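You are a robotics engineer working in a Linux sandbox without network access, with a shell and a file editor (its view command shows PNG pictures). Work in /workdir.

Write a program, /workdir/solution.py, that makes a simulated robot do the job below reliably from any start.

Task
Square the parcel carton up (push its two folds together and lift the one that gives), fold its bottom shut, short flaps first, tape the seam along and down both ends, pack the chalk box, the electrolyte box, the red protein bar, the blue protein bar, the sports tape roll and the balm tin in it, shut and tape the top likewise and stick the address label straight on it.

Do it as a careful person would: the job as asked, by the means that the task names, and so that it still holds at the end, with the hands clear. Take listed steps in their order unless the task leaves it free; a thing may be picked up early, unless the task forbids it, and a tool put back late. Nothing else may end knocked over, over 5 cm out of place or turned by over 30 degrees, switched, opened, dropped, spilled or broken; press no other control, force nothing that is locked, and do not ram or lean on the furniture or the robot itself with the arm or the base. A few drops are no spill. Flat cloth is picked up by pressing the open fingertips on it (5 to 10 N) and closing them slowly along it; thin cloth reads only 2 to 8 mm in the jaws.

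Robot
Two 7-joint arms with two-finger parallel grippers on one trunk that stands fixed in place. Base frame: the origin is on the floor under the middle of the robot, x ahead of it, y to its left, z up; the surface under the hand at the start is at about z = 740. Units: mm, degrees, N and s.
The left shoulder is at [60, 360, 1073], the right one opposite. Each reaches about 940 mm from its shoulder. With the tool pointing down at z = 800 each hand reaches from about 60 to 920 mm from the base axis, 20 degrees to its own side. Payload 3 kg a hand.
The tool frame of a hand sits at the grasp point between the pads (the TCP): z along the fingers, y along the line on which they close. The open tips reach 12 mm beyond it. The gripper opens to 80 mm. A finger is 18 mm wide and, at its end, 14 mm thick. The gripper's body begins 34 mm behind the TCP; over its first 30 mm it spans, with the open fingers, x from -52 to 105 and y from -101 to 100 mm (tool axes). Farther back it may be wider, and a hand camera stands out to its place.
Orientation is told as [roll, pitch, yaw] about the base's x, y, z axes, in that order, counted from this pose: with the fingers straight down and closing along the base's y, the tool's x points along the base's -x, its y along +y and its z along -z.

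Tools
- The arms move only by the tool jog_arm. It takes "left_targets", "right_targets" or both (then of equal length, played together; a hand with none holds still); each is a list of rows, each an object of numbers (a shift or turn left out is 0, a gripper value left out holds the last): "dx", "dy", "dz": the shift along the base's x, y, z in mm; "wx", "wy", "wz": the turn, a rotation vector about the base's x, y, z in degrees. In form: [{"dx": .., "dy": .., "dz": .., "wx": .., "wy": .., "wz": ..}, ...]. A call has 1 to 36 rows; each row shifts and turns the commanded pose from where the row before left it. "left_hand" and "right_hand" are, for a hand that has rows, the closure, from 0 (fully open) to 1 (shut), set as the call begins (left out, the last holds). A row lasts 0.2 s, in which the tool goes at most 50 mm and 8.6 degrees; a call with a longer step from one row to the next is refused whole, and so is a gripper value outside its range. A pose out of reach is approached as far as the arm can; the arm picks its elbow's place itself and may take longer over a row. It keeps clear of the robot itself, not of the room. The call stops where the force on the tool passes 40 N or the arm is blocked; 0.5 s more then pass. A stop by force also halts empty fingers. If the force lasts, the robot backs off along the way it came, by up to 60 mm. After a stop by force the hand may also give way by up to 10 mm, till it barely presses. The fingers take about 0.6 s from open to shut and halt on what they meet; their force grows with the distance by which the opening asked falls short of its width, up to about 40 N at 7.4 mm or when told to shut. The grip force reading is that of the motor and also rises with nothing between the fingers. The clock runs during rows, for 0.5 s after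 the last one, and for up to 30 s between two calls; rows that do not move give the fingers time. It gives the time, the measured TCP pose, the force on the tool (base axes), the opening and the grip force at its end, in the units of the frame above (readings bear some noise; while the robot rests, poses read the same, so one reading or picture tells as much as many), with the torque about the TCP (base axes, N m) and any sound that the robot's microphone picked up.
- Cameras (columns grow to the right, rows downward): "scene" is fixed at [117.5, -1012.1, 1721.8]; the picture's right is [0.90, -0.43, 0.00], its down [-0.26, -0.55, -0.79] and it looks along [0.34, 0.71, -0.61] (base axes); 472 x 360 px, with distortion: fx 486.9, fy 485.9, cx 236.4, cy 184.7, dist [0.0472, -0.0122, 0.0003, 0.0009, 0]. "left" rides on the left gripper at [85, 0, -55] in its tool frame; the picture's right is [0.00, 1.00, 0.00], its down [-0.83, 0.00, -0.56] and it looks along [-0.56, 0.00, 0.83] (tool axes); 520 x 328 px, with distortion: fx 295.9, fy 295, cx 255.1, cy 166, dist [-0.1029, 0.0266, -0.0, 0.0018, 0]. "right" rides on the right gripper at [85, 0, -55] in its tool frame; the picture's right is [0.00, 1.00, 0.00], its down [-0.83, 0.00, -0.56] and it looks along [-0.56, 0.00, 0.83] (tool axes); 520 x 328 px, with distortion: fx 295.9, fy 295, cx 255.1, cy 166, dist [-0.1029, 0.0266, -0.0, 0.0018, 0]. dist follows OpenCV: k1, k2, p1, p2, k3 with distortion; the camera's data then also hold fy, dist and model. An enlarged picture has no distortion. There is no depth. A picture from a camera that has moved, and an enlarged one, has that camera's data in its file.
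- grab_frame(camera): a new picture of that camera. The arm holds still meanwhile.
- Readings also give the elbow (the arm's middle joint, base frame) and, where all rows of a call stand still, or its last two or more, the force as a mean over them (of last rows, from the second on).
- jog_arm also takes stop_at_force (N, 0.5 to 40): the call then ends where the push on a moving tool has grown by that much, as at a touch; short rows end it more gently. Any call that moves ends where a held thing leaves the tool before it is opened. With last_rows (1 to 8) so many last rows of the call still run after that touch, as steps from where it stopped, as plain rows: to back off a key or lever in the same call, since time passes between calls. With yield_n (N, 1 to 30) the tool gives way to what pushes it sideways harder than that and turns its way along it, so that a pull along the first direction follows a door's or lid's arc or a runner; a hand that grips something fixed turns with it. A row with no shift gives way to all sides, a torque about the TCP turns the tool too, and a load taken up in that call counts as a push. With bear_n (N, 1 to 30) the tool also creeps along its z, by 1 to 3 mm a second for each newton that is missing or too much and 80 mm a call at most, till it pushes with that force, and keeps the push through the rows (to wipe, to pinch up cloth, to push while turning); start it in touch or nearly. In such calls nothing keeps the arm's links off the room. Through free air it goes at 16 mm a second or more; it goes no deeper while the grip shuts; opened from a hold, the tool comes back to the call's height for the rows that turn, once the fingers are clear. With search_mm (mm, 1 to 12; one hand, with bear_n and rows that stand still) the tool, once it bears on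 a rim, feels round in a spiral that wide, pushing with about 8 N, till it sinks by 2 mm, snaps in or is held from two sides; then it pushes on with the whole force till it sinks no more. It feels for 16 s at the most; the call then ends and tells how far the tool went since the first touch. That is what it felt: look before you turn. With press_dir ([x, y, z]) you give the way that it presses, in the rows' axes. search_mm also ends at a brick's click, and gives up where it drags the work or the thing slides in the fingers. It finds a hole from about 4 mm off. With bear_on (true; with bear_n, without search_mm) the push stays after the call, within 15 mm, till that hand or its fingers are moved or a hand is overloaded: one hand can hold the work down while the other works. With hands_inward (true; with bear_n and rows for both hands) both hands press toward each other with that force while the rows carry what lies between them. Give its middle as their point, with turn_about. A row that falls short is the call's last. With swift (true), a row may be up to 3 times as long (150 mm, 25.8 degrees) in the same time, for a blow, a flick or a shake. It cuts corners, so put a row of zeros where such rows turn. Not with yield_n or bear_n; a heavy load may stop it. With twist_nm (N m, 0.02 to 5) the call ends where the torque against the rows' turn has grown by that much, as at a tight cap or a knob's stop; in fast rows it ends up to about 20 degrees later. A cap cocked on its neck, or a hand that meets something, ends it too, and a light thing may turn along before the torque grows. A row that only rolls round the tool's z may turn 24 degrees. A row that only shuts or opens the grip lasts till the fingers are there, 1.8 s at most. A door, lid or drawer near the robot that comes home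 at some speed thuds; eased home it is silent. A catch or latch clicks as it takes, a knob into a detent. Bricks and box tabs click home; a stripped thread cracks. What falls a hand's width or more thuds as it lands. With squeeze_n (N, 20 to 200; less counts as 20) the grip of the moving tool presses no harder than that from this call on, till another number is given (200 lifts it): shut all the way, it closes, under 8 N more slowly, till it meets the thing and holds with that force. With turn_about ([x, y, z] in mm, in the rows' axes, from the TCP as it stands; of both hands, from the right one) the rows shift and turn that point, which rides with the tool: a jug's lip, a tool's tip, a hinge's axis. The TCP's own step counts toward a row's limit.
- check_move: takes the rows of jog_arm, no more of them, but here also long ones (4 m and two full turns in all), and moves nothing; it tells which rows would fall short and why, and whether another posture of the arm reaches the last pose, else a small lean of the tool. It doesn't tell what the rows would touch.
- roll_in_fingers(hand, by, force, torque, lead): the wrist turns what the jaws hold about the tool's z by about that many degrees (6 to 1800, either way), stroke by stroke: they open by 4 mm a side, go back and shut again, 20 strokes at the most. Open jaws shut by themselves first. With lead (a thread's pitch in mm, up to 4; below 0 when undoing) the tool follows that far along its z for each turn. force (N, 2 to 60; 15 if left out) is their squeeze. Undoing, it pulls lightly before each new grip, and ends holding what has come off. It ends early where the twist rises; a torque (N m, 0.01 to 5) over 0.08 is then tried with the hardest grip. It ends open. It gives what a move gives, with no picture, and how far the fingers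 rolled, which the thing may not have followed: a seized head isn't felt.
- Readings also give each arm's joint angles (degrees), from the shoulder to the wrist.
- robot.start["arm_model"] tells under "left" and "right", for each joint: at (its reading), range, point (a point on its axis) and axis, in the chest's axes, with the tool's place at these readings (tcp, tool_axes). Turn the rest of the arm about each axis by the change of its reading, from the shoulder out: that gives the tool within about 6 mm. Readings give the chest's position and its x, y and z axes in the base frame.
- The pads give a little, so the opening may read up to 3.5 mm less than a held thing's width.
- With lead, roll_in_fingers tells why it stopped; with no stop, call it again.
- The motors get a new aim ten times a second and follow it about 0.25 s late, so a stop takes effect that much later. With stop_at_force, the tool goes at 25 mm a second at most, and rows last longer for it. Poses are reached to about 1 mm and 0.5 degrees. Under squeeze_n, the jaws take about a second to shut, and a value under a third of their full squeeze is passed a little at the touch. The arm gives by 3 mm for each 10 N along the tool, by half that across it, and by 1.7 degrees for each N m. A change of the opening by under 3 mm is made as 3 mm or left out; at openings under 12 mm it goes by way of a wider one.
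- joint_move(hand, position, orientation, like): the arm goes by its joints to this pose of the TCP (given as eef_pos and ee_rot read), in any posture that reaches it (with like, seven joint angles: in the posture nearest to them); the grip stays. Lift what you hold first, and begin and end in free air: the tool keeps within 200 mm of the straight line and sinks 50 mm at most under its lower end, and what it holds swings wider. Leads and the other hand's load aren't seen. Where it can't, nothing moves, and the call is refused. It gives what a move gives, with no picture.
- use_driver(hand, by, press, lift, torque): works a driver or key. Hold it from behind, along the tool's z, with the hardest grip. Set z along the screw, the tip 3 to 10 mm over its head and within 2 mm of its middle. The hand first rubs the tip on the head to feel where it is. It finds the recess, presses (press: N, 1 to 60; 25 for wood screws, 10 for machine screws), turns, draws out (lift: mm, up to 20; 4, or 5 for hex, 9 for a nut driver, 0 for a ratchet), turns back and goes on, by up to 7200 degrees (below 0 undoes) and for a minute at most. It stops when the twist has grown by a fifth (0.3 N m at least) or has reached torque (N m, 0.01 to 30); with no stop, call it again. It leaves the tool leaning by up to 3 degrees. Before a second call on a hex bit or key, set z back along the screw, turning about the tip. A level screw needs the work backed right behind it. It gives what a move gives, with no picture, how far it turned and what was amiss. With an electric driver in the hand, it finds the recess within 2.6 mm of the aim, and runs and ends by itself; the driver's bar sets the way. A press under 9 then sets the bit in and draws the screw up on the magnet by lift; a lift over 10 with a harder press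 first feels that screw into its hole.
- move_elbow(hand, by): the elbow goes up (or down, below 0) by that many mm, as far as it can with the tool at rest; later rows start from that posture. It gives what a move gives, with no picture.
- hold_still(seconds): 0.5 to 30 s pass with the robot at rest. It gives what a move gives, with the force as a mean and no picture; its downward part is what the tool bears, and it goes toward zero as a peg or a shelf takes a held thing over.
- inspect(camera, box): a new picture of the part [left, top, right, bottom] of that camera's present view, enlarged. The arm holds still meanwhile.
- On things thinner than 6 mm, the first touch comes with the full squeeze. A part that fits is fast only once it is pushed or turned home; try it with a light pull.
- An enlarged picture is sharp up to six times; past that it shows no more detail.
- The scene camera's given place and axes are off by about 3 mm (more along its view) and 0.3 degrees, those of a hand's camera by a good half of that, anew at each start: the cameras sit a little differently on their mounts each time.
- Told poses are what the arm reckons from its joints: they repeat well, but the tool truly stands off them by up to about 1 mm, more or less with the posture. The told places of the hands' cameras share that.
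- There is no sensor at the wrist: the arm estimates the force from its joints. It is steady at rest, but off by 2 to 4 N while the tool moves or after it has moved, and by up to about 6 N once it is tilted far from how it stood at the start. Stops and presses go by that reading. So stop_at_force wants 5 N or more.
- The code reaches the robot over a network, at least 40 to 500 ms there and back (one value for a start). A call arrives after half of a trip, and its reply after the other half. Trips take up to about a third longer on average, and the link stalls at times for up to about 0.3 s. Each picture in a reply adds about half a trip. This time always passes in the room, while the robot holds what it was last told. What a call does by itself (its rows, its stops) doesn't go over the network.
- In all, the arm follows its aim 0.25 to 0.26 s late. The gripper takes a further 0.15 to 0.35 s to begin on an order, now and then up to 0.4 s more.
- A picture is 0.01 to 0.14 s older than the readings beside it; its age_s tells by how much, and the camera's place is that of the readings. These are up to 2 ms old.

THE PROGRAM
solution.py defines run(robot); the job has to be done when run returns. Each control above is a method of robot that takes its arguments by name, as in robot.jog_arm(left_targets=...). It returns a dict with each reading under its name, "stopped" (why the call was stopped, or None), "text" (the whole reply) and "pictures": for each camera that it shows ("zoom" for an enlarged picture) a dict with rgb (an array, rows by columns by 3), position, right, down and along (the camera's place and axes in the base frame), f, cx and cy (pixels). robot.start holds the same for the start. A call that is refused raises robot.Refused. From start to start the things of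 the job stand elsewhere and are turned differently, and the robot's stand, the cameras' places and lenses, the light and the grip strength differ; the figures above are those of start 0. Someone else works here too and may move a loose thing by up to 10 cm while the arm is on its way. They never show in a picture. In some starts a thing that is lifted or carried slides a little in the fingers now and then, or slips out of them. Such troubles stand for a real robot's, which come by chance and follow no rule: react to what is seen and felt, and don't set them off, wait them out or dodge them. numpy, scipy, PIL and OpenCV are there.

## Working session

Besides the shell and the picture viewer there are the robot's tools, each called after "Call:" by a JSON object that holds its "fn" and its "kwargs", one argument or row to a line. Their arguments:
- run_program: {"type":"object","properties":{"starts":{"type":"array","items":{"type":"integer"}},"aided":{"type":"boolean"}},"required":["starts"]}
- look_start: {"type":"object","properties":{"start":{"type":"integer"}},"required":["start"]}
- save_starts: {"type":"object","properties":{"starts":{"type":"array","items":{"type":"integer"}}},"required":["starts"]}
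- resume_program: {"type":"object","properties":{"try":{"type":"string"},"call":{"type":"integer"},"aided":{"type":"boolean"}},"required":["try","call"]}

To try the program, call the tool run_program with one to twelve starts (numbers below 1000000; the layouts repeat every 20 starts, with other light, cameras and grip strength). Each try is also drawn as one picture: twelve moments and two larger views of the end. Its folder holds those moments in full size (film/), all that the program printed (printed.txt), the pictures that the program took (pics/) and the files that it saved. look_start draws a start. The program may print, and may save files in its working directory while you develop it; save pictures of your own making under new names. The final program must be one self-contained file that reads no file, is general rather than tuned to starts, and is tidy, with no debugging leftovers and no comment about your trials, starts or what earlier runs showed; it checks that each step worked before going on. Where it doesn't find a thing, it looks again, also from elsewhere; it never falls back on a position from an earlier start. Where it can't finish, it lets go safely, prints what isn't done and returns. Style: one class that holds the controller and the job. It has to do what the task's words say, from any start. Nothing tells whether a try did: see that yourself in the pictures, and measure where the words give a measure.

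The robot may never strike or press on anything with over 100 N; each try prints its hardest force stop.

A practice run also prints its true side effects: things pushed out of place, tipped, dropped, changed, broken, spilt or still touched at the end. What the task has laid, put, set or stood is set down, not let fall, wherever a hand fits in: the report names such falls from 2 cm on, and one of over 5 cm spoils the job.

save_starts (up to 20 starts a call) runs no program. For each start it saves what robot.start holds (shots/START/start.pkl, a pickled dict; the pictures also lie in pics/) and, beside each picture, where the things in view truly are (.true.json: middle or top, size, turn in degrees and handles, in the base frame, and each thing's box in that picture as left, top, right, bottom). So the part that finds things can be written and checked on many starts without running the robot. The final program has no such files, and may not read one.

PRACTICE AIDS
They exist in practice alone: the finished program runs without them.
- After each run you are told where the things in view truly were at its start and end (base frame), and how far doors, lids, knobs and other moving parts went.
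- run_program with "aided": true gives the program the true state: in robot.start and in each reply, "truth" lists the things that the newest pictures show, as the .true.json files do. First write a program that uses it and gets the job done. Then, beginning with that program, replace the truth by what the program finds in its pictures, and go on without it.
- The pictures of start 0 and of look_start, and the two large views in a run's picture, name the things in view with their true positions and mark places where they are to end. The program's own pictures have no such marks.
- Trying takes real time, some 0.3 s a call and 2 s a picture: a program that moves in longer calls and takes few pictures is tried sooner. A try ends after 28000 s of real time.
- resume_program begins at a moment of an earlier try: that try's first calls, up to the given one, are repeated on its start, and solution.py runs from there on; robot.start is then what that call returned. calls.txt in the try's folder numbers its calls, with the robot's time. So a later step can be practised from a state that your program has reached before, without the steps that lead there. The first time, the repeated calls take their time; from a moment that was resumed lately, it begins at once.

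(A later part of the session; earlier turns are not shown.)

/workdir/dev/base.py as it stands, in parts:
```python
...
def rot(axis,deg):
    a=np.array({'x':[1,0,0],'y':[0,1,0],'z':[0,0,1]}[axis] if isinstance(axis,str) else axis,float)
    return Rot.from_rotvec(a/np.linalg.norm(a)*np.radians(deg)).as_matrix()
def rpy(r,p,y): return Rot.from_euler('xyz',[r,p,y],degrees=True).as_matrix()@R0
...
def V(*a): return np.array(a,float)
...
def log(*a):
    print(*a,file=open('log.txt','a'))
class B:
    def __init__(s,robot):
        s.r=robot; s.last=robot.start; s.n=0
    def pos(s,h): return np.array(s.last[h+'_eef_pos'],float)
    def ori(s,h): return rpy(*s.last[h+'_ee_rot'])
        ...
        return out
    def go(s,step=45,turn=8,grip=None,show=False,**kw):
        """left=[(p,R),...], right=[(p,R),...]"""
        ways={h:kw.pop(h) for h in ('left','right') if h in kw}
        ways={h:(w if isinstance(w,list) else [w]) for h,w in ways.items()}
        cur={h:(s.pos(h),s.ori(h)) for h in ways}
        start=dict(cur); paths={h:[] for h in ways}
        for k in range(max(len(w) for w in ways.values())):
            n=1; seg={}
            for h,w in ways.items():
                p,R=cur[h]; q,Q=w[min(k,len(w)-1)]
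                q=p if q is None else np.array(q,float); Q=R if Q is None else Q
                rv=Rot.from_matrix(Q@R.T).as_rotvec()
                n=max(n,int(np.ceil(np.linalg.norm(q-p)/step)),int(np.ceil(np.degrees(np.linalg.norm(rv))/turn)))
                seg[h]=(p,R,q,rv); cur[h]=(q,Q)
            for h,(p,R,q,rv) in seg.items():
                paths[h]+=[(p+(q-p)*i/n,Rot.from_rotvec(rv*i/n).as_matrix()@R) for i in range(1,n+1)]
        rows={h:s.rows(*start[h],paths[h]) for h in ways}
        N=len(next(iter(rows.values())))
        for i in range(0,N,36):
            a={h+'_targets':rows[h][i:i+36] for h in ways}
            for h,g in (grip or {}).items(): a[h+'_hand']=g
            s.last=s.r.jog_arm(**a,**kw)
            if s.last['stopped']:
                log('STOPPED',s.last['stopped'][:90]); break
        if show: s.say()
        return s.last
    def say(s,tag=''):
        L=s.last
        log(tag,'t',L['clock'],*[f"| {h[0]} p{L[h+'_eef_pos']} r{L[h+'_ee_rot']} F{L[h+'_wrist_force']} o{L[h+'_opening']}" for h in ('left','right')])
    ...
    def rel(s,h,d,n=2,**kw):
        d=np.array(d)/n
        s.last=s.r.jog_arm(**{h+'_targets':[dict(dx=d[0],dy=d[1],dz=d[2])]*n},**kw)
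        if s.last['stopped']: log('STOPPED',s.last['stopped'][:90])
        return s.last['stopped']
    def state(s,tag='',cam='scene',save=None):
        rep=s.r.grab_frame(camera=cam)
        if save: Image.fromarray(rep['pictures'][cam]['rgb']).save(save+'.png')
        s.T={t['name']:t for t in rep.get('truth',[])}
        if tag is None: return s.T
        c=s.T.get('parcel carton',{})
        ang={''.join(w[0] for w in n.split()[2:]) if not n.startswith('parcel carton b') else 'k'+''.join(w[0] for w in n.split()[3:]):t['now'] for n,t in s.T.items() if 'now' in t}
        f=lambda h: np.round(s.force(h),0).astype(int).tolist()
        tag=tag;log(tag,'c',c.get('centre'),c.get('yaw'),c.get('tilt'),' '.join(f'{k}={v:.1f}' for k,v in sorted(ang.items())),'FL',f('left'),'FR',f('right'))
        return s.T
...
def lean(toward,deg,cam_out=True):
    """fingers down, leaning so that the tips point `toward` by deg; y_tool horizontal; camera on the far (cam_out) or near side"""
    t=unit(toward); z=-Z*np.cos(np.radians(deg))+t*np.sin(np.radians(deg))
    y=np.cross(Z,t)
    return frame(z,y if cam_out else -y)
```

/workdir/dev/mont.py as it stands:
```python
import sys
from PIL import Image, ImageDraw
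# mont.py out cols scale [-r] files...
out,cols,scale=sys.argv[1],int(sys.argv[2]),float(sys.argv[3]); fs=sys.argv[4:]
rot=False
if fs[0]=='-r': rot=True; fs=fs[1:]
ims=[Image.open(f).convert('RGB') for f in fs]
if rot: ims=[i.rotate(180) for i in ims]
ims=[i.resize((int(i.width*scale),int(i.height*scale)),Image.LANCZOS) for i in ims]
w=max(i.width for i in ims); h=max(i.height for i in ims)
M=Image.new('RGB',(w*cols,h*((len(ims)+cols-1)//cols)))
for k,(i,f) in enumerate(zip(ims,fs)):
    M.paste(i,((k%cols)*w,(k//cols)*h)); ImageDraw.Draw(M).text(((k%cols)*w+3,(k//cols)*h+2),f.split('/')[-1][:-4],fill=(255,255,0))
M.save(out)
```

Call:
{"fn": "run_program", "kwargs": {
  "starts": [19],
  "aided": true
}}

```text
start 19: the program ran to its end; ended at 38 s after 46 calls; force stops 0; side effects: starter is still touched; starter right is still touched; starter back is still touched; starter left is still touched; picture: runs/009_start19/film.png
truly, at the start (base frame, mm): parcel carton middle [531.0, 112.0, 742.0], turned -79.0 degrees; chalk box middle [749.0, 205.0, 757.0], turned -147.0 degrees; parcel carton inside top [488.0, 103.0, 828.0], turned -79.0 degrees; electrolyte box middle [423.0, 409.0, 753.0], turned 93.0 degrees; red protein bar middle [402.0, 268.0, 749.0], turned -124.0 degrees; blue protein bar middle [639.0, 383.0, 749.0], turned -178.0 degrees; sports tape roll middle [336.0, 393.0, 752.0], turned -133.0 degrees; balm tin middle [533.0, 442.0, 751.0], turned 87.0 degrees; address label middle [655.0, -490.0, 815.0], turned -85.0 degrees; parcel carton back wall middle [565.0, -55.0, 752.0], turned to 178.0 degrees (shut 90.0, open 0.0); parcel carton back top flap middle [657.0, -36.0, 752.0], turned to 0.0 degrees (shut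 90.0, open 0.0); parcel carton right wall middle [572.0, -89.0, 745.0], turned to 2.0 degrees (shut 90.0, open 0.0); parcel carton right top flap middle [660.0, -71.0, 745.0], turned to -0.0 degrees (shut 90.0, open 0.0); parcel carton back bottom flap middle [473.0, -73.0, 752.0], turned to 0.0 degrees (shut 90.0, open 0.0); parcel carton right bottom flap middle [483.0, -107.0, 745.0], turned to -0.0 degrees (shut 90.0, open 0.0); leaflet middle [839.0, -98.0, 873.0], turned -92.0 degrees
truly, at the end (base frame, mm): parcel carton middle [530.0, 126.0, 742.0], turned -79.0 degrees; chalk box middle [749.0, 205.0, 757.0], turned -147.0 degrees; parcel carton inside top [486.0, 117.0, 828.0], turned -79.0 degrees; electrolyte box middle [423.0, 409.0, 753.0], turned 93.0 degrees; red protein bar middle [402.0, 268.0, 749.0], turned -124.0 degrees; sports tape roll middle [336.0, 393.0, 752.0], turned -133.0 degrees; address label middle [655.0, -490.0, 815.0], turned -85.0 degrees; parcel carton left wall middle [523.0, 161.0, 757.0], turned to 7.5 degrees (shut 90.0, open 0.0); parcel carton left bottom flap middle [435.0, 144.0, 757.0], turned to 0.0 degrees (shut 90.0, open 0.0); parcel carton back wall middle [562.0, -40.0, 768.0], turned to 172.5 degrees (shut 90.0, open 0.0); parcel carton right bottom flap middle [481.0, -92.0, 753.0], turned to -0.0 degrees (shut 90.0, open 0.0); parcel carton left top flap middle [611.0, 178.0, 757.0], turned to 0.0 degrees (shut 90.0, open 0.0); red tape gun middle [545.0, -326.0, 769.0], turned -4.0 degrees; parcel carton front bottom flap middle [438.0, 108.0, 742.0], turned to 0.0 degrees (shut 90.0, open 0.0); parcel carton back bottom flap middle [470.0, -58.0, 768.0], turned to 0.0 degrees (shut 90.0, open 0.0); parcel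 carton back top flap middle [654.0, -22.0, 768.0], turned to 0.0 degrees (shut 90.0, open 0.0)
truly, parts that move: parcel carton back wall turns from 90 (shut) to 0 (open) degrees: 178 at the start, 172.5 to 178 on the way, 172.5 at the end; parcel carton back top flap turns from 90 (shut) to 0 (open) degrees: 0 at the start, 0 to 0 on the way, 0 at the end; parcel carton right wall turns from 90 (shut) to 0 (open) degrees: 2 at the start, 2 to 2 on the way, 2 at the end; parcel carton right top flap turns from 90 (shut) to 0 (open) degrees: -0 at the start, -0 to -0 on the way, -0 at the end; parcel carton back bottom flap turns from 90 (shut) to 0 (open) degrees: 0 at the start, 0 to 0 on the way, 0 at the end; parcel carton right bottom flap turns from 90 (shut) to 0 (open) degrees: -0 at the start, -0 to -0 on the way, -0 at the end; parcel carton left wall turns from 90 (shut) to 0 (open) degrees: 2 at the start, 2 to 7.5 on the way, 7.5 at the end; parcel carton left top flap turns from 90 (shut) to 0 (open) degrees: 0 at the start, 0 to 0 on the way, 0 at the end
```

```bash
cd /workdir; cat > dev/last.sh <<'EOF'
#!/bin/bash
ls -d /workdir/runs/*/ | sort -V | tail -1
EOF
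chmod +x dev/last.sh; cd $(dev/last.sh); pwd; sed -E 's/ [a-z]+f=-?0\.0//g' log.txt | cut -c1-170; python3 ../../dev/mont.py /tmp/a.png 2 1.3 r0.png l0.png
```

```text
/workdir/runs/009_start19
 t 2.7 | l p[505.0, 246.9, 902.3] r[0.1, 0.1, -79.0] F[-1.9, -0.3, -1.8] o55.9 | r p[591.1, -195.3, 903.9] r[0.0, 0.2, -78.9] F[-1.4, 2.0, -0.8] o31.9
 t 6.2 | l p[504.6, 247.3, 753.0] r[0.0, 0.1, -79.0] F[0.0, 0.2, -0.8] o55.9 | r p[590.5, -193.8, 754.4] r[0.1, -0.3, -78.8] F[0.3, 1.4, 0.0] o31.9
STOPPED stopped in row 18 (right hand): the force on the tool changed by as much as was asked; the
 t 12.4 | l p[506.4, 238.6, 752.8] r[-0.3, -0.2, -79.0] F[-1.3, 1.7, -1.1] o55.9 | r p[588.0, -180.6, 753.8] r[0.1, 0.0, -78.9] F[-0.9, 0.9, -1.4] o31.9
touch c [531.0, 113.0, 742.0] -79.0 0 kw=178.0 lw=2.0 FL [-1, 2, -1] FR [-1, 1, -1]
push0 c [531.0, 114.0, 742.0] -79.0 0 kw=178.0 lw=2.0 FL [-2, 4, -1] FR [0, -3, 0]
 t 13.8 | l p[506.0, 239.8, 752.9] r[-0.4, -0.2, -78.9] F[-1.8, 3.8, -1.0] o55.9 | r p[588.1, -179.5, 754.3] r[0.1, 0.0, -79.0] F[-0.5, -3.3, 0.0] o31.9
push1 c [531.0, 115.0, 742.0] -79.0 0 kw=178.0 lw=2.0 FL [-2, 7, 0] FR [0, -6, -1]
 t 15.1 | l p[505.8, 241.2, 753.0] r[-0.4, -0.1, -78.9] F[-1.9, 7.1, -0.3] o55.9 | r p[587.6, -178.2, 753.9] r[0.1, -0.1, -79.0] F[0.4, -6.2, -0.9] o31.9
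push2 c [531.0, 117.0, 742.0] -79.0 0 kw=178.0 lw=2.0 FL [-3, 11, 0] FR [0, -10, 0]
 t 16.4 | l p[505.5, 242.6, 752.8] r[-0.4, 0.0, -78.9] F[-2.6, 10.6, 0.1] o55.9 | r p[587.0, -176.4, 753.9] r[0.1, -0.2, -79.0] F[0.2, -9.9, -0.5] o31.9
push3 c [530.0, 118.0, 742.0] -79.0 0 kw=178.0 lw=2.0 FL [-3, 14, 0] FR [2, -13, 1]
 t 17.7 | l p[505.5, 243.8, 753.0] r[-0.4, 0.1, -78.9] F[-3.3, 13.5, 0.5] o55.9 | r p[586.7, -175.5, 754.1] r[0.0, -0.3, -79.1] F[1.5, -13.2, 1.0] o31.9
push4 c [530.0, 119.0, 742.0] -79.0 0 kw=178.0 lw=2.0 FL [-4, 17, 1] FR [3, -15, 1]
 t 19.0 | l p[505.5, 244.9, 752.8] r[-0.4, 0.2, -78.9] F[-3.7, 16.8, 0.6] o55.9 | r p[586.7, -174.1, 754.0] r[0.0, -0.3, -79.1] F[3.0, -15.2, 0.7] o31.9
push5 c [530.0, 121.0, 742.0] -79.0 0 kw=178.0 lw=2.0 FL [-4, 20, 1] FR [4, -19, 1]
 t 20.3 | l p[505.1, 246.2, 753.0] r[-0.4, 0.3, -78.9] F[-4.4, 20.2, 1.1] o55.9 | r p[586.8, -172.8, 754.2] r[0.0, -0.4, -79.1] F[3.9, -18.9, 0.9] o31.9
push6 c [530.0, 122.0, 742.0] -79.0 0 kw=178.0 lw=2.0 FL [-5, 23, 2] FR [4, -23, 1]
 t 21.6 | l p[504.9, 247.4, 752.9] r[-0.4, 0.3, -78.9] F[-5.0, 22.7, 1.5] o55.9 | r p[586.4, -171.7, 754.0] r[0.0, -0.4, -79.2] F[3.8, -22.8, 0.8] o31.9
push7 c [530.0, 123.0, 742.0] -79.0 0 kw=178.0 lw=2.0 FL [-6, 26, 2] FR [5, -27, 2]
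 t 22.9 | l p[504.6, 248.5, 752.8] r[-0.4, 0.4, -78.9] F[-5.5, 26.0, 2.5] o55.9 | r p[586.6, -170.5, 753.9] r[0.0, -0.5, -79.1] F[4.9, -27.1, 2.0] o31.9
push8 c [530.0, 124.0, 742.0] -79.0 0 kw=178.0 lw=2.0 FL [-6, 29, 3] FR [5, -30, 1]
 t 24.2 | l p[504.6, 249.7, 753.1] r[-0.4, 0.5, -78.9] F[-5.7, 29.3, 3.0] o55.9 | r p[586.6, -169.1, 754.0] r[0.0, -0.6, -79.1] F[5.4, -29.7, 1.3] o31.9
push9 c [530.0, 126.0, 742.0] -79.0 0 kw=178.0 lw=2.0 FL [-6, 33, 3] FR [5, -33, 2]
 t 25.6 | l p[504.5, 251.4, 753.1] r[-0.5, 0.6, -78.9] F[-6.1, 32.8, 3.4] o55.9 | r p[586.1, -167.5, 754.2] r[0.0, -0.6, -79.2] F[4.9, -33.0, 1.7] o31.9
lift0 c [530.0, 126.0, 742.0] -79.0 0 kw=177.6 lw=2.4 FL [-6, 33, 4] FR [5, -33, 0]
lift1 c [530.0, 126.0, 742.0] -79.0 0 kw=177.0 lw=3.0 FL [-6, 34, 4] FR [6, -32, 0]
lift2 c [530.0, 126.0, 742.0] -79.0 0 kw=176.4 lw=3.6 FL [-6, 34, 4] FR [7, -34, -1]
lift3 c [530.0, 126.0, 742.0] -79.0 0 kw=175.8 lw=4.2 FL [-6, 34, 4] FR [7, -34, 0]
lift4 c [530.0, 126.0, 742.0] -79.0 0 kw=175.0 lw=5.0 FL [-6, 34, 3] FR [7, -33, 1]
lift5 c [530.0, 126.0, 742.0] -79.0 0 kw=174.1 lw=5.9 FL [-6, 33, 3] FR [6, -33, 1]
lift6 c [530.0, 126.0, 742.0] -79.0 0 kw=173.4 lw=6.6 FL [-6, 34, 4] FR [7, -34, 2]
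lift7 c [530.0, 126.0, 742.0] -79.0 0 kw=172.6 lw=7.5 FL [-6, 33, 3] FR [6, -33, 3]
```

```bash
cd /workdir
python3 - <<'EOF'
s=open('dev/base.py').read()
s=s.replace("s.r=robot; s.last=robot.start; s.n=0","s.r=robot; s.last=robot.start; s.n=0; s.cmd={h:(s.pos(h),s.ori(h)) for h in ('left','right')}")
s=s.replace("def go(s,step=45,turn=8,grip=None,show=False,**kw):","def go(s,step=45,turn=8,grip=None,show=False,load=False,**kw):")
s=s.replace("cur={h:(s.pos(h),s.ori(h)) for h in ways}","cur={h:s.cmd[h] if load else (s.pos(h),s.ori(h)) for h in ways}")
s=s.replace("        if show: s.say()\n","        for h in ways: s.cmd[h]=(s.pos(h),s.ori(h)) if s.last['stopped'] else cur[h]\n        if show: s.say()\n")
s=s.replace("        if s.last['stopped']: log('STOPPED',s.last['stopped'][:90])\n        return","        s.cmd[h]=(s.cmd[h][0]+d*n,s.cmd[h][1])\n        if s.last['stopped']: log('STOPPED',s.last['stopped'][:90])\n        return")
s=s.replace("for k,v in sorted(ang.items()))","for k,v in sorted(ang.items()) if abs(v)>0.25)")
open('dev/base.py','w').write(s)
EOF
cat > dev/e1.py <<'EOF'
def run(robot):
    b=B(robot)
    c=V(531,112,740); e=V(np.cos(np.radians(-79)),np.sin(np.radians(-79)),0); a=np.cross(Z,e)
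    A=c-120*e; Bp=c+120*e; C=c+290*e
    RL=lean(e,0); RR=rpy(0,0,-79)
    pL=A-e*18+Z*13.2; pR=C+e*22+Z*13.5
    b.go(left=(pL+Z*150,RL),right=(pR+Z*150,RR),grip={'left':0.3,'right':0.6})
    b.go(left=(pL+Z*15,RL),right=(pR+Z*15,RR))
    b.go(left=(pL,RL),right=(pR,RR),step=3)
    b.go(left=(pL+e*21,RL),right=(pR-e*25,RR),step=3,load=True,show=True)
    b.state('touch')
    l0=b.cmd['left'][0]; r0=b.cmd['right'][0]
    def pre(th): return np.interp(th,[2,6,12,25,45],[0,0,7,9.5,10.5])
    def pt(th):
        t=np.radians(th); t0=np.radians(2)
        return r0+e*(170*(np.cos(t)-np.cos(t0))+pre(th))+Z*170*(np.sin(t)-np.sin(t0))
    prev=2
    for th in [4,8,12,20,30,40,48]:
        xs=np.linspace(prev,th,4)[1:]
        b.go(right=[(pt(x),RR) for x in xs],left=[(l0-e*pre(x),RL) for x in xs],load=True)
        prev=th
        b.state(f'th{th}',save=f'a{th:03d}')
    b.go(right=(pt(48)+e*15,RR),load=True,step=5)
    b.state('released',save='b')
    b.last=robot.hold_still(seconds=10)
    b.state('later')
    RL=lean(e,55)
    b.go(left=[(pL+Z*90-e*10,None),(A+Z*90-e*10,RL)])
    b.go(left=(A+Z*90-e*14,RL),right=(pt(48),RR),step=5)
    prev=48
    for th in [60,70,80,90,100]:
        xs=np.linspace(prev,th,4)[1:]
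        b.go(right=[(pt(x)-Z*8,RR) for x in xs],load=True)
        prev=th
        b.state(f'th{th}',save=f'a{th:03d}')
    b.go(right=(pt(100)+e*45-Z*8,RR),left=(A+Z*90-e*40,RL),load=True,step=5)
    b.state('released',save='b2')
    b.last=robot.hold_still(seconds=10)
    b.state('later')
EOF
cat dev/base.py dev/e1.py > solution.py
```

```text
(no output)
```

Call:
{"fn": "run_program", "kwargs": {
  "starts": [19],
  "aided": true
}}

```text
start 19: the program ran to its end; ended at 58 s after 39 calls; force stops 0; side effects: starter right is still touched; starter left is still touched; picture: runs/010_start19/film.png
truly, at the start (base frame, mm): parcel carton middle [531.0, 112.0, 742.0], turned -79.0 degrees; chalk box middle [749.0, 205.0, 757.0], turned -147.0 degrees; parcel carton inside top [488.0, 103.0, 828.0], turned -79.0 degrees; electrolyte box middle [423.0, 409.0, 753.0], turned 93.0 degrees; red protein bar middle [402.0, 268.0, 749.0], turned -124.0 degrees; blue protein bar middle [639.0, 383.0, 749.0], turned -178.0 degrees; sports tape roll middle [336.0, 393.0, 752.0], turned -133.0 degrees; balm tin middle [533.0, 442.0, 751.0], turned 87.0 degrees; address label middle [655.0, -490.0, 815.0], turned -85.0 degrees; parcel carton back wall middle [565.0, -55.0, 752.0], turned to 178.0 degrees (shut 90.0, open 0.0); parcel carton back top flap middle [657.0, -36.0, 752.0], turned to 0.0 degrees (shut 90.0, open 0.0); parcel carton right wall middle [572.0, -89.0, 745.0], turned to 2.0 degrees (shut 90.0, open 0.0); parcel carton right top flap middle [660.0, -71.0, 745.0], turned to -0.0 degrees (shut 90.0, open 0.0); parcel carton back bottom flap middle [473.0, -73.0, 752.0], turned to 0.0 degrees (shut 90.0, open 0.0);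 parcel carton right bottom flap middle [483.0, -107.0, 745.0], turned to -0.0 degrees (shut 90.0, open 0.0); leaflet middle [839.0, -98.0, 873.0], turned -92.0 degrees
truly, at the end (base frame, mm): parcel carton middle [525.0, 146.0, 785.0], turned -79.0 degrees; chalk box middle [749.0, 205.0, 757.0], turned -147.0 degrees; electrolyte box middle [423.0, 409.0, 753.0], turned 93.0 degrees; red protein bar middle [402.0, 268.0, 749.0], turned -124.0 degrees; blue protein bar middle [639.0, 383.0, 749.0], turned -178.0 degrees; sports tape roll middle [336.0, 393.0, 752.0], turned -133.0 degrees; balm tin middle [533.0, 442.0, 751.0], turned 87.0 degrees; address label middle [655.0, -490.0, 815.0], turned -85.0 degrees; parcel carton right wall middle [553.0, 8.0, 824.0], turned to 93.2 degrees (shut 90.0, open 0.0); parcel carton left wall middle [510.0, 231.0, 911.0], turned to 93.2 degrees (shut 90.0, open 0.0); parcel carton right bottom flap middle [464.0, -9.0, 825.0], turned to -0.0 degrees (shut 90.0, open 0.0); parcel carton left bottom flap middle [421.0, 214.0, 912.0], turned to 0.0 degrees (shut 90.0, open 0.0); parcel carton right top flap middle [641.0, 25.0, 823.0], turned to -0.0 degrees (shut 90.0, open 0.0); parcel carton left top flap middle [598.0, 249.0, 911.0], turned to 0.0 degrees (shut 90.0, open 0.0); parcel carton back wall middle [537.0, 94.0, 950.0], turned to 86.8 degrees (shut 90.0, open 0.0); parcel carton back bottom flap middle [445.0, 76.0, 951.0], turned to 0.0 degrees (shut 90.0, open 0.0)
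truly, parts that move: parcel carton back wall turns from 90 (shut) to 0 (open) degrees: 178 at the start, 61.2 to 178 on the way, 86.8 at the end; parcel carton back top flap turns from 90 (shut) to 0 (open) degrees: 0 at the start, 0 to 0 on the way, 0 at the end; parcel carton right wall turns from 90 (shut) to 0 (open) degrees: 2 at the start, 2 to 118.8 on the way, 93.2 at the end; parcel carton right top flap turns from 90 (shut) to 0 (open) degrees: -0 at the start, -0 to -0 on the way, -0 at the end; parcel carton back bottom flap turns from 90 (shut) to 0 (open) degrees: 0 at the start, 0 to 0 on the way, 0 at the end; parcel carton right bottom flap turns from 90 (shut) to 0 (open) degrees: -0 at the start, -0 to -0 on the way, -0 at the end; parcel carton left wall turns from 90 (shut) to 0 (open) degrees: 2 at the start, 2 to 118.8 on the way, 93.2 at the end; parcel carton left top flap turns from 90 (shut) to 0 (open) degrees: 0 at the start, 0 to 0 on the way, 0 at the end
```

```bash
cd /workdir; cd $(dev/last.sh); pwd; cut -c1-170 log.txt; python3 ../../dev/mont.py /tmp/a.png 4 1 a020.png a048.png b.png a060.png a080.png a090.png a100.png b2.png
```

```text
/workdir/runs/010_start19
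 t 8.4 | l p[507.6, 236.6, 752.9] r[-0.4, 0.4, -78.8] F[-6.3, 25.0, 4.5] o55.9 | r p[588.4, -182.4, 753.2] r[0.0, -0.3, -79.0] F[2.1, -22.1, -1.4] o31.9
touch c [532.0, 111.0, 742.0] -79.0 0 kw=178.0 lw=2.0 FL [-6, 25, 4] FR [2, -22, -1]
th4 c [532.0, 111.0, 742.0] -79.0 0 kw=176.3 lw=3.7 FL [-6, 25, 4] FR [3, -23, -1]
th8 c [532.0, 111.0, 742.0] -79.0 0 kw=172.4 lw=7.6 FL [-5, 19, 3] FR [5, -20, -1]
th12 c [532.0, 112.0, 742.0] -79.0 0 kw=168.3 lw=11.7 FL [-3, 9, 2] FR [1, -9, 1]
th20 c [532.0, 112.0, 742.0] -79.0 0 kw=160.3 lw=19.7 FL [-2, 7, 1] FR [0, -9, 0]
th30 c [532.0, 112.0, 742.0] -79.0 0 kw=150.1 lw=29.9 rw=29.9 FL [-2, 6, 1] FR [-1, -5, 1]
th40 c [532.0, 112.0, 742.0] -79.0 0 kw=139.9 lw=40.1 rw=40.1 FL [-1, 4, 0] FR [1, -8, 4]
th48 c [532.0, 111.0, 742.0] -79.0 0 kw=131.6 lw=48.4 rw=48.4 FL [-2, 5, 1] FR [1, -6, 4]
released c [532.0, 111.0, 747.0] -79.0 2 kw=139.6 lw=40.4 rw=40.4 FL [-2, 3, 1] FR [-1, -1, -1]
later c [532.0, 111.0, 747.0] -79.0 2 kw=139.5 lw=40.5 rw=40.5 FL [-2, 3, 1] FR [-1, -2, -1]
th60 c [530.0, 121.0, 785.0] -79.0 21 kw=104.0 lw=76.0 rw=76.0 FL [-1, 0, 0] FR [-1, -3, 2]
th70 c [530.0, 121.0, 785.0] -79.0 21 kw=93.3 lw=86.7 rw=86.7 FL [-1, 0, 0] FR [0, -3, 0]
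th80 c [530.0, 121.0, 785.0] -79.0 21 kw=82.4 lw=97.6 rw=97.6 FL [-1, 0, -1] FR [1, -1, 2]
th90 c [531.0, 121.0, 785.0] -79.0 21 kw=72.2 lw=107.8 rw=107.8 FL [-1, 0, -1] FR [0, -1, 0]
th100 c [531.0, 120.0, 786.0] -79.0 21 kw=61.3 lw=118.7 rw=118.7 FL [-1, -1, 0] FR [-2, 0, 1]
released c [525.0, 146.0, 785.0] -79.0 21 kw=86.9 lw=93.1 rw=93.1 FL [0, -1, -1] FR [-1, 0, 0]
later c [525.0, 146.0, 785.0] -79.0 21 kw=86.8 lw=93.2 rw=93.2 FL [0, -1, -1] FR [-1, 0, 0]
```

View /tmp/a.png

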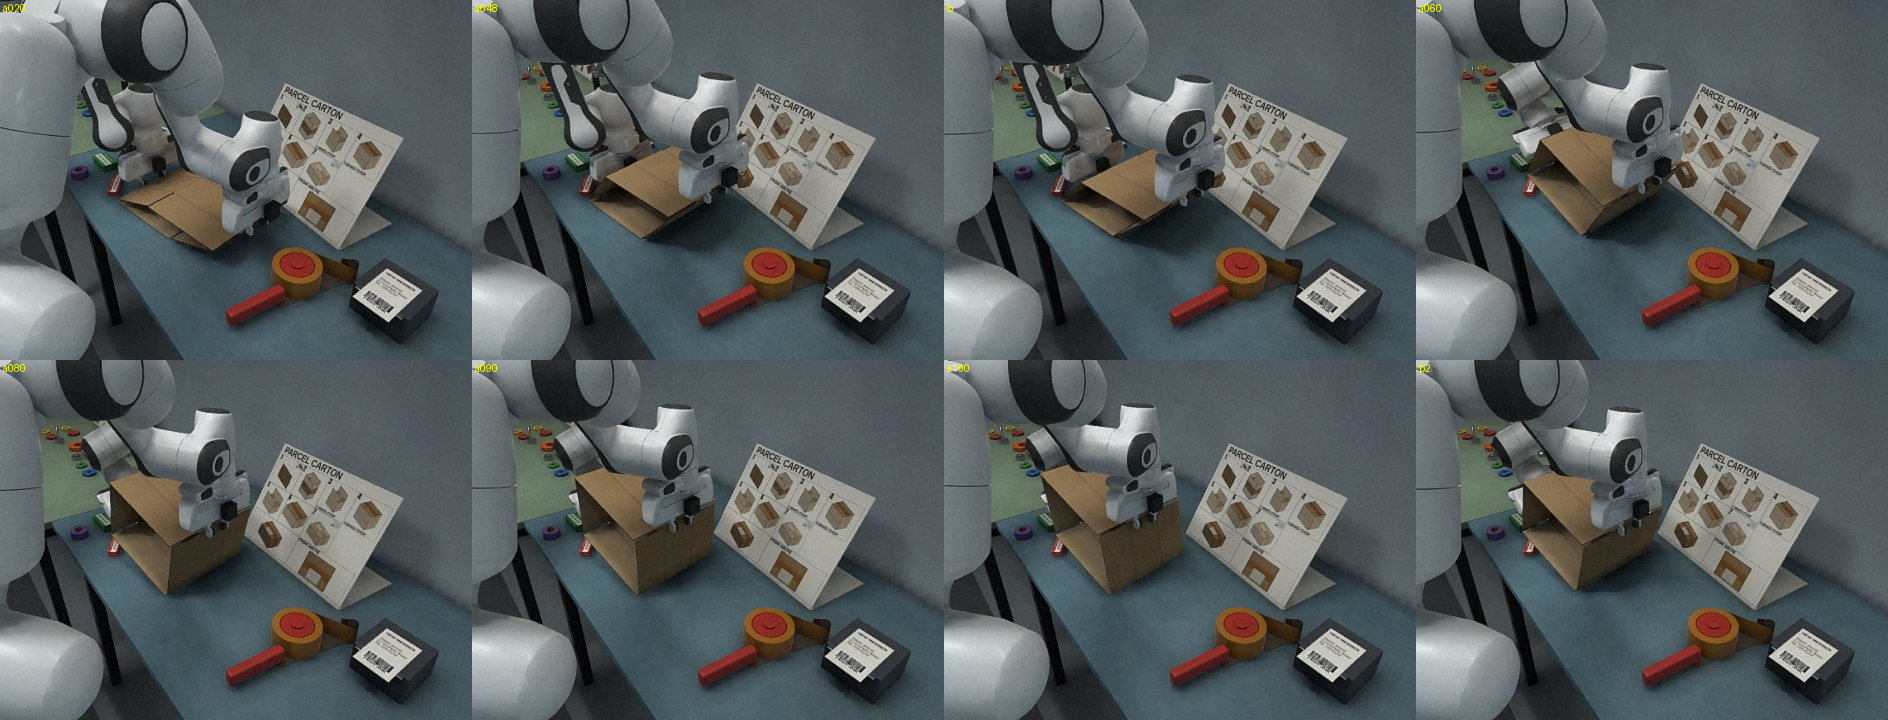

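```bash
cd /workdir
cat > dev/ortho.py <<'EOF'
import numpy as np, cv2, json
from PIL import Image
def load(name):
    p=json.load(open(name+'.json')); p={k:(np.array(v) if isinstance(v,list) else v) for k,v in p.items()}
    p['rgb']=np.array(Image.open(name+'.png').convert('RGB')); return p
def project(p,P):
    d=np.asarray(P,float)-p['position']; z=d@p['along']; x=d@p['right']/z; y=d@p['down']/z
    if 'dist' in p:
        k1,k2,p1,p2,k3=p['dist']; r2=x*x+y*y; g=1+r2*(k1+r2*(k2+r2*k3))
        x,y=x*g+2*p1*x*y+p2*(r2+2*x*x), y*g+p1*(r2+2*y*y)+2*p2*x*y
    return np.stack([p['cx']+p['f']*x,p['cy']+p.get('fy',p['f'])*y],-1)
def ortho(p,o,u,v,ur,vr,s=4,grid=10):
    U,W=np.meshgrid(np.arange(ur[0],ur[1],1/s),np.arange(vr[1],vr[0],-1/s))
    uv=project(p,np.array(o)+U[...,None]*np.array(u)+W[...,None]*np.array(v)).astype(np.float32)
    im=cv2.remap(p['rgb'],uv[...,0],uv[...,1],cv2.INTER_CUBIC)
    im=(255*(im/255.)**0.7).astype(np.uint8)
    if grid:
        ov=im.copy()
        for g in range(int(np.ceil(ur[0]/grid))*grid,int(ur[1]),grid):
            cv2.line(ov,(int((g-ur[0])*s),0),(int((g-ur[0])*s),im.shape[0]),(0,255,0),1)
        for g in range(int(np.ceil(vr[0]/grid))*grid,int(vr[1]),grid):
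            cv2.line(ov,(0,int((vr[1]-g)*s)),(im.shape[1],int((vr[1]-g)*s)),(0,255,0),1)
        im=cv2.addWeighted(im,0.8,ov,0.2,0)
        for g in range(int(np.ceil(ur[0]/grid/2))*grid*2,int(ur[1]),2*grid): cv2.putText(im,str(g),(int((g-ur[0])*s),10),0,0.35,(255,255,0))
        for g in range(int(np.ceil(vr[0]/grid/2))*grid*2,int(vr[1]),2*grid): cv2.putText(im,str(g),(0,int((vr[1]-g)*s)),0,0.35,(255,255,0))
    return im
EOF
python3 - <<'EOF'
import sys; sys.path.insert(0,'dev')
from ortho import *
t=np.radians(2); u=[np.cos(t),np.sin(t),0]; v=[-np.sin(t),np.cos(t),0]
p=load('runs/003_start4/gun_top_z')
a=ortho(p,[487,-306,793],u,v,(-165,165),(-70,70),s=4)
b=ortho(p,[487,-306,786],u,v,(-165,165),(-70,70),s=4)
p=load('runs/004_start4/n0z')
c=ortho(p,[487,-306,795],u,v,(82.5,165),(-70,0),s=8,grid=5)
p=load('runs/004_start4/n1z')
d=ortho(p,[487,-306,795],u,v,(82.5,165),(-70,0),s=8,grid=5)
Image.fromarray(np.vstack([a,b[240:480],np.hstack([c,d])])).save('/tmp/a.png')
EOF
```

```text
(no output)
```

View /tmp/a.png

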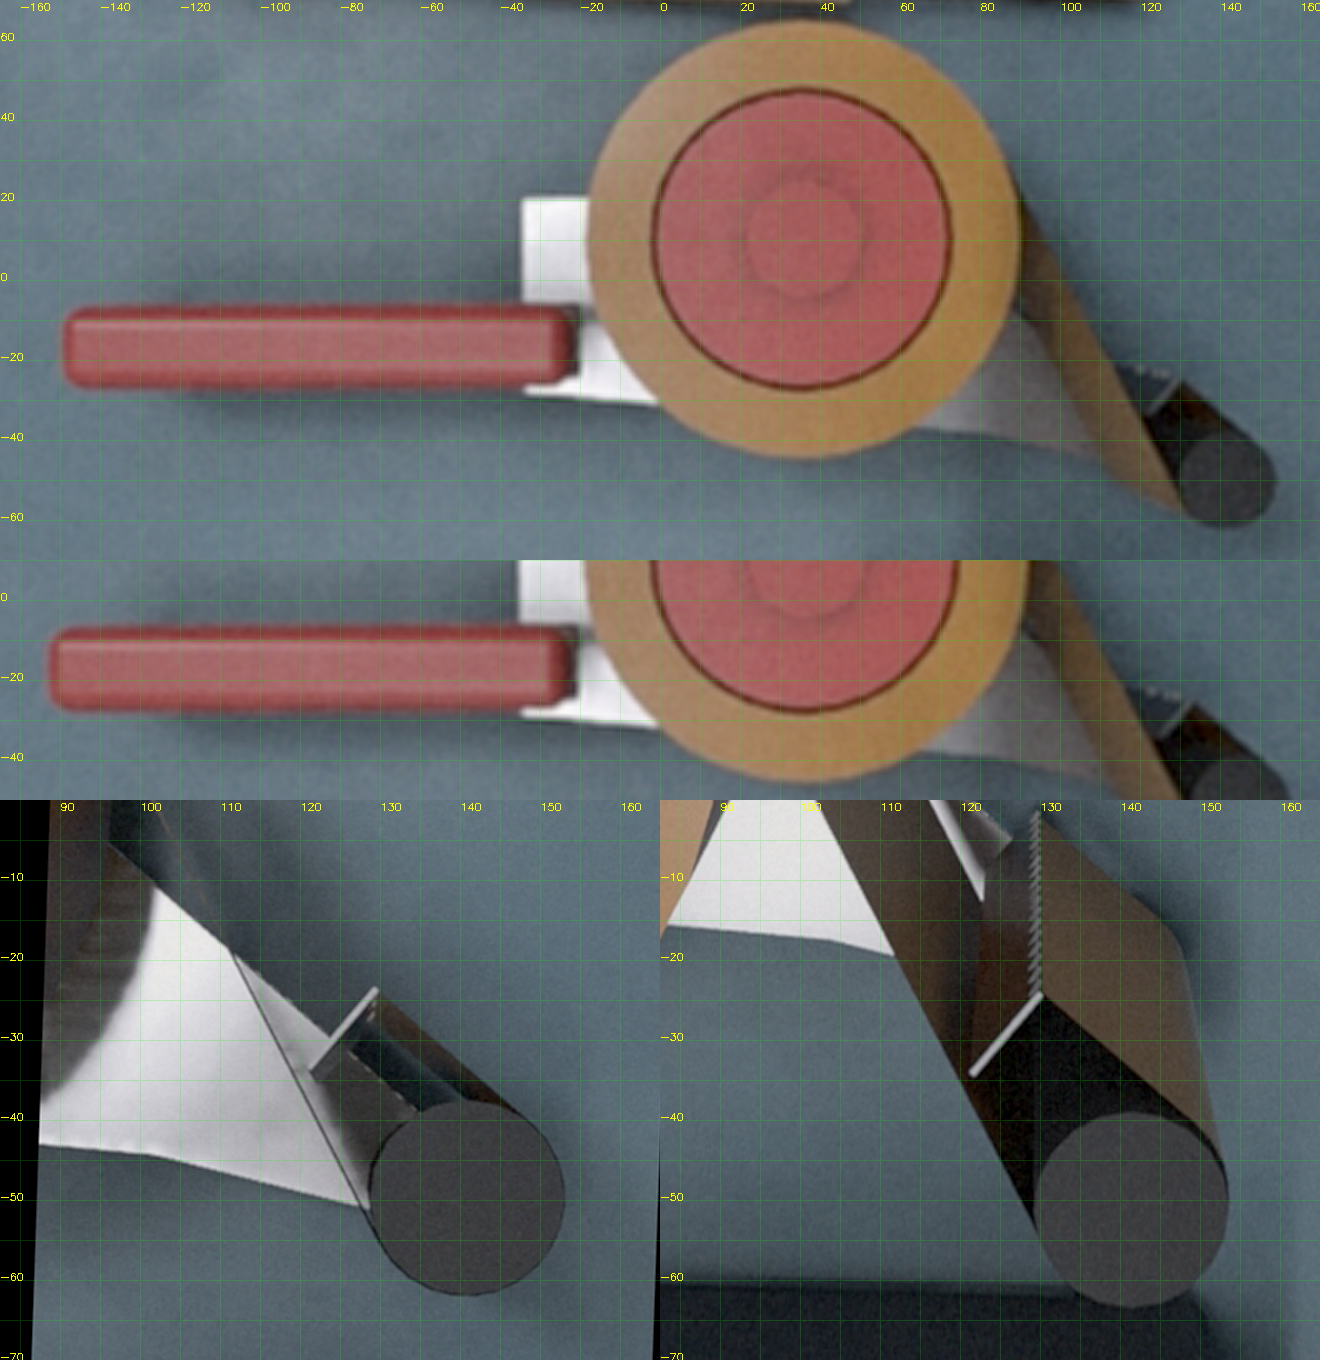

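```bash
cd /workdir
cat > dev/kin.py <<'EOF'
import numpy as np, pickle
from scipy.spatial.transform import Rotation as Rot
def _exp(a,t):
    K=np.array([[0,-a[2],a[1]],[a[2],0,-a[0]],[-a[1],a[0],0]]); return np.eye(3)+np.sin(t)*K+(1-np.cos(t))*K@K
class Arm:
    def __init__(s,m,chest):
        s.at=np.radians(m['at']); s.lo,s.hi=np.radians(m['range']).T
        s.pt=np.array(m['point'])+chest; s.ax=np.array(m['axis']); s.ax/=np.linalg.norm(s.ax,axis=1)[:,None]
        s.tcp=np.array(m['tcp'])+chest; s.R=Rot.from_matrix(np.array(m['tool_axes']).T).as_matrix()
    def fk(s,q):
        R=np.eye(3); t=np.zeros(3); P=[];A=[]
        for i in range(7):
            P.append(R@s.pt[i]+t); A.append(R@s.ax[i])
            E=_exp(s.ax[i],q[i]-s.at[i]); t=t+R@(s.pt[i]-E@s.pt[i]); R=R@E
        return R@s.tcp+t,R@s.R,np.array(P),np.array(A)
    def ik(s,p,R,q,it=40,null=0.15):
        q=q.copy(); mid=(s.lo+s.hi)/2; half=(s.hi-s.lo)/2
        for k in range(it):
            x,Q,P,A=s.fk(q)
            e=np.r_[(p-x)/300,Rot.from_matrix(R@Q.T).as_rotvec()]
            J=np.vstack([np.cross(A,x-P).T/300,A.T])
            Ji=J.T@np.linalg.inv(J@J.T+1e-3*np.eye(6))
            g=-((q-mid)/half)**5
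            dq=Ji@e+(null*(np.eye(7)-Ji@J)@g if k<it-6 else 0)
            dq*=min(1,0.4/max(1e-9,abs(dq).max()))
            q=np.clip(q+dq,s.lo,s.hi)
        x,Q,P,A=s.fk(q)
        return q,np.linalg.norm(p-x)+np.degrees(Rot.from_matrix(R@Q.T).magnitude())
    def margin(s,q): return np.degrees(np.minimum(q-s.lo,s.hi-q))
    def track(s,path,q=None,it=8):
        q=s.at.copy() if q is None else q; out=[]; err=0
        p,R,_,_=s.fk(q)
        for p1,R1 in path:
            rv=Rot.from_matrix(R1@R.T).as_rotvec(); n=int(max(1,np.linalg.norm(p1-p)/60,np.linalg.norm(rv)/0.25))
            for i in range(1,n+1):
                q,e=s.ik(p+(p1-p)*i/n,Rot.from_rotvec(rv*i/n).as_matrix()@R,q,it=it if i<n else 20)
            out.append((q,e)); p,R=p1,R1
        return out
d=pickle.load(open('/workdir/shots/0/start.pkl','rb'))
ARM={h:Arm(d['arm_model'][h],np.array([0,0,1073.])) for h in ('left','right')}
def show(h,path,q=None,tag=''):
    A=ARM[h]; out=A.track(path,q)
    for q,e in out: print(tag,np.degrees(q).round().astype(int),'err %.0f'%e,'margin %.0f'%A.margin(q).min(),'elbow',A.fk(q)[2][3].round(),'wrist',A.fk(q)[2][4].round())
    return out[-1][0]
EOF
cat >> dev/base.py <<'EOF'
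def gun_tool(flip=False,tilt=0.0,u=-45.0):
    """rotation gun->tool (columns: tool axes in gun frame) and the roller's centre in the tool frame"""
    G=rot('y',-tilt)@rpy(0,0,180 if flip else 0)
    return G,G.T@(V(141.5,-50.5,0)-V(u,-17.5,0))
def gun_pose(roller,s,alpha,GT):
    """tool pose for roller centre, travel direction s, lean alpha"""
    a=np.radians(alpha); u=-Z*np.cos(a)+s*np.sin(a); v=-s*np.cos(a)-Z*np.sin(a)
    R=np.column_stack([u,v,np.cross(u,v)])@GT[0]
    return roller-R@GT[1],R
EOF
cat > /tmp/t.py <<'EOF'
import sys; sys.path.insert(0,'/workdir/dev')
from base import *; from kin import *
A=ARM['right']
for flip in (False,True):
  for tilt in (0,35):
    GT=gun_tool(flip,tilt)
    for sdeg in (90,120,150,180):
        s=V(np.cos(np.radians(sdeg)),np.sin(np.radians(sdeg)),0); res=[]
        for c in (V(400,-20,0),V(500,-50,0),V(620,-20,0)):
          for top in (845,930):
            pick=[(V(c[0]-45,-320,950),rpy(0,0,90 if flip else 0)),(V(c[0]-45,-320,770),GT[0]),(V(c[0]-45,-320,1050),GT[0])]
            path=[gun_pose(c-s*135+Z*(top-55),s,40,GT),gun_pose(c-s*120+Z*(top+12),s,10,GT),gun_pose(c+s*120+Z*(top+12),s,-20,GT),gun_pose(c+s*135+Z*(top-55),s,-60,GT),gun_pose(c+s*135+Z*(top-55),s,-10,GT)]
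            mid=gun_pose(V(600,-150,1000),s,0,GT); mid=(V(500,-250,1100),mid[1])
            out=A.track(pick+[mid]+path)
            res.append('%3.0f/%-3.0f'%(min(A.margin(q).min() for q,e in out[4:]),max(e for q,e in out[4:])))
        print(flip,tilt,sdeg,res)
EOF
time python3 /tmp/t.py
```

```text
False 0 90 ['  0/102', '  0/164', '  0/30 ', '  0/34 ', '  0/15 ', '  0/21 ']
False 0 120 ['  0/332', '  0/5  ', '  0/223', '  0/251', '  0/116', '  0/167']
False 0 150 ['  0/195', '  0/62 ', '  0/98 ', '  0/96 ', '  0/18 ', '  0/34 ']
False 0 180 ['  0/104', '  0/242', '  0/17 ', '  0/95 ', ' 10/68 ', ' 10/58 ']
False 35 90 ['  0/7  ', '  2/0  ', '  0/516', '  0/123', '  0/580', '  0/605']
False 35 120 ['  0/155', '  0/158', '  0/83 ', '  0/60 ', '  0/117', '  0/113']
False 35 150 [' 11/0  ', '  8/0  ', ' 10/0  ', ' 10/0  ', '  0/176', '  0/178']
False 35 180 ['  0/1  ', '  4/0  ', '  0/113', '  0/59 ', '  0/1186', '  0/143']
True 0 90 ['  0/102', '  0/177', '  0/65 ', '  0/71 ', '  0/74 ', '  0/79 ']
True 0 120 ['  0/217', '  0/6  ', '  0/155', '  0/112', '  0/105', '  0/78 ']
True 0 150 ['  0/170', '  0/62 ', '  0/117', '  0/103', '  0/66 ', '  0/50 ']
True 0 180 ['  0/116', '  0/350', '  0/43 ', '  0/114', '  0/62 ', '  5/67 ']
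True 35 90 ['  0/471', '  0/348', '  0/88 ', '  0/324', '  0/125', '  0/217']
True 35 120 ['  0/36 ', '  0/68 ', '  2/0  ', '  0/428', '  0/494', ' 16/0  ']
True 35 150 ['  0/98 ', '  0/116', '  0/259', '  0/279', '  0/267', '  0/37 ']
True 35 180 ['  0/264', '  0/1627', '  0/289', '  0/325', '  0/674', '  0/206']
real	0m8.442s
user	0m8.544s
sys	0m0.044s
```

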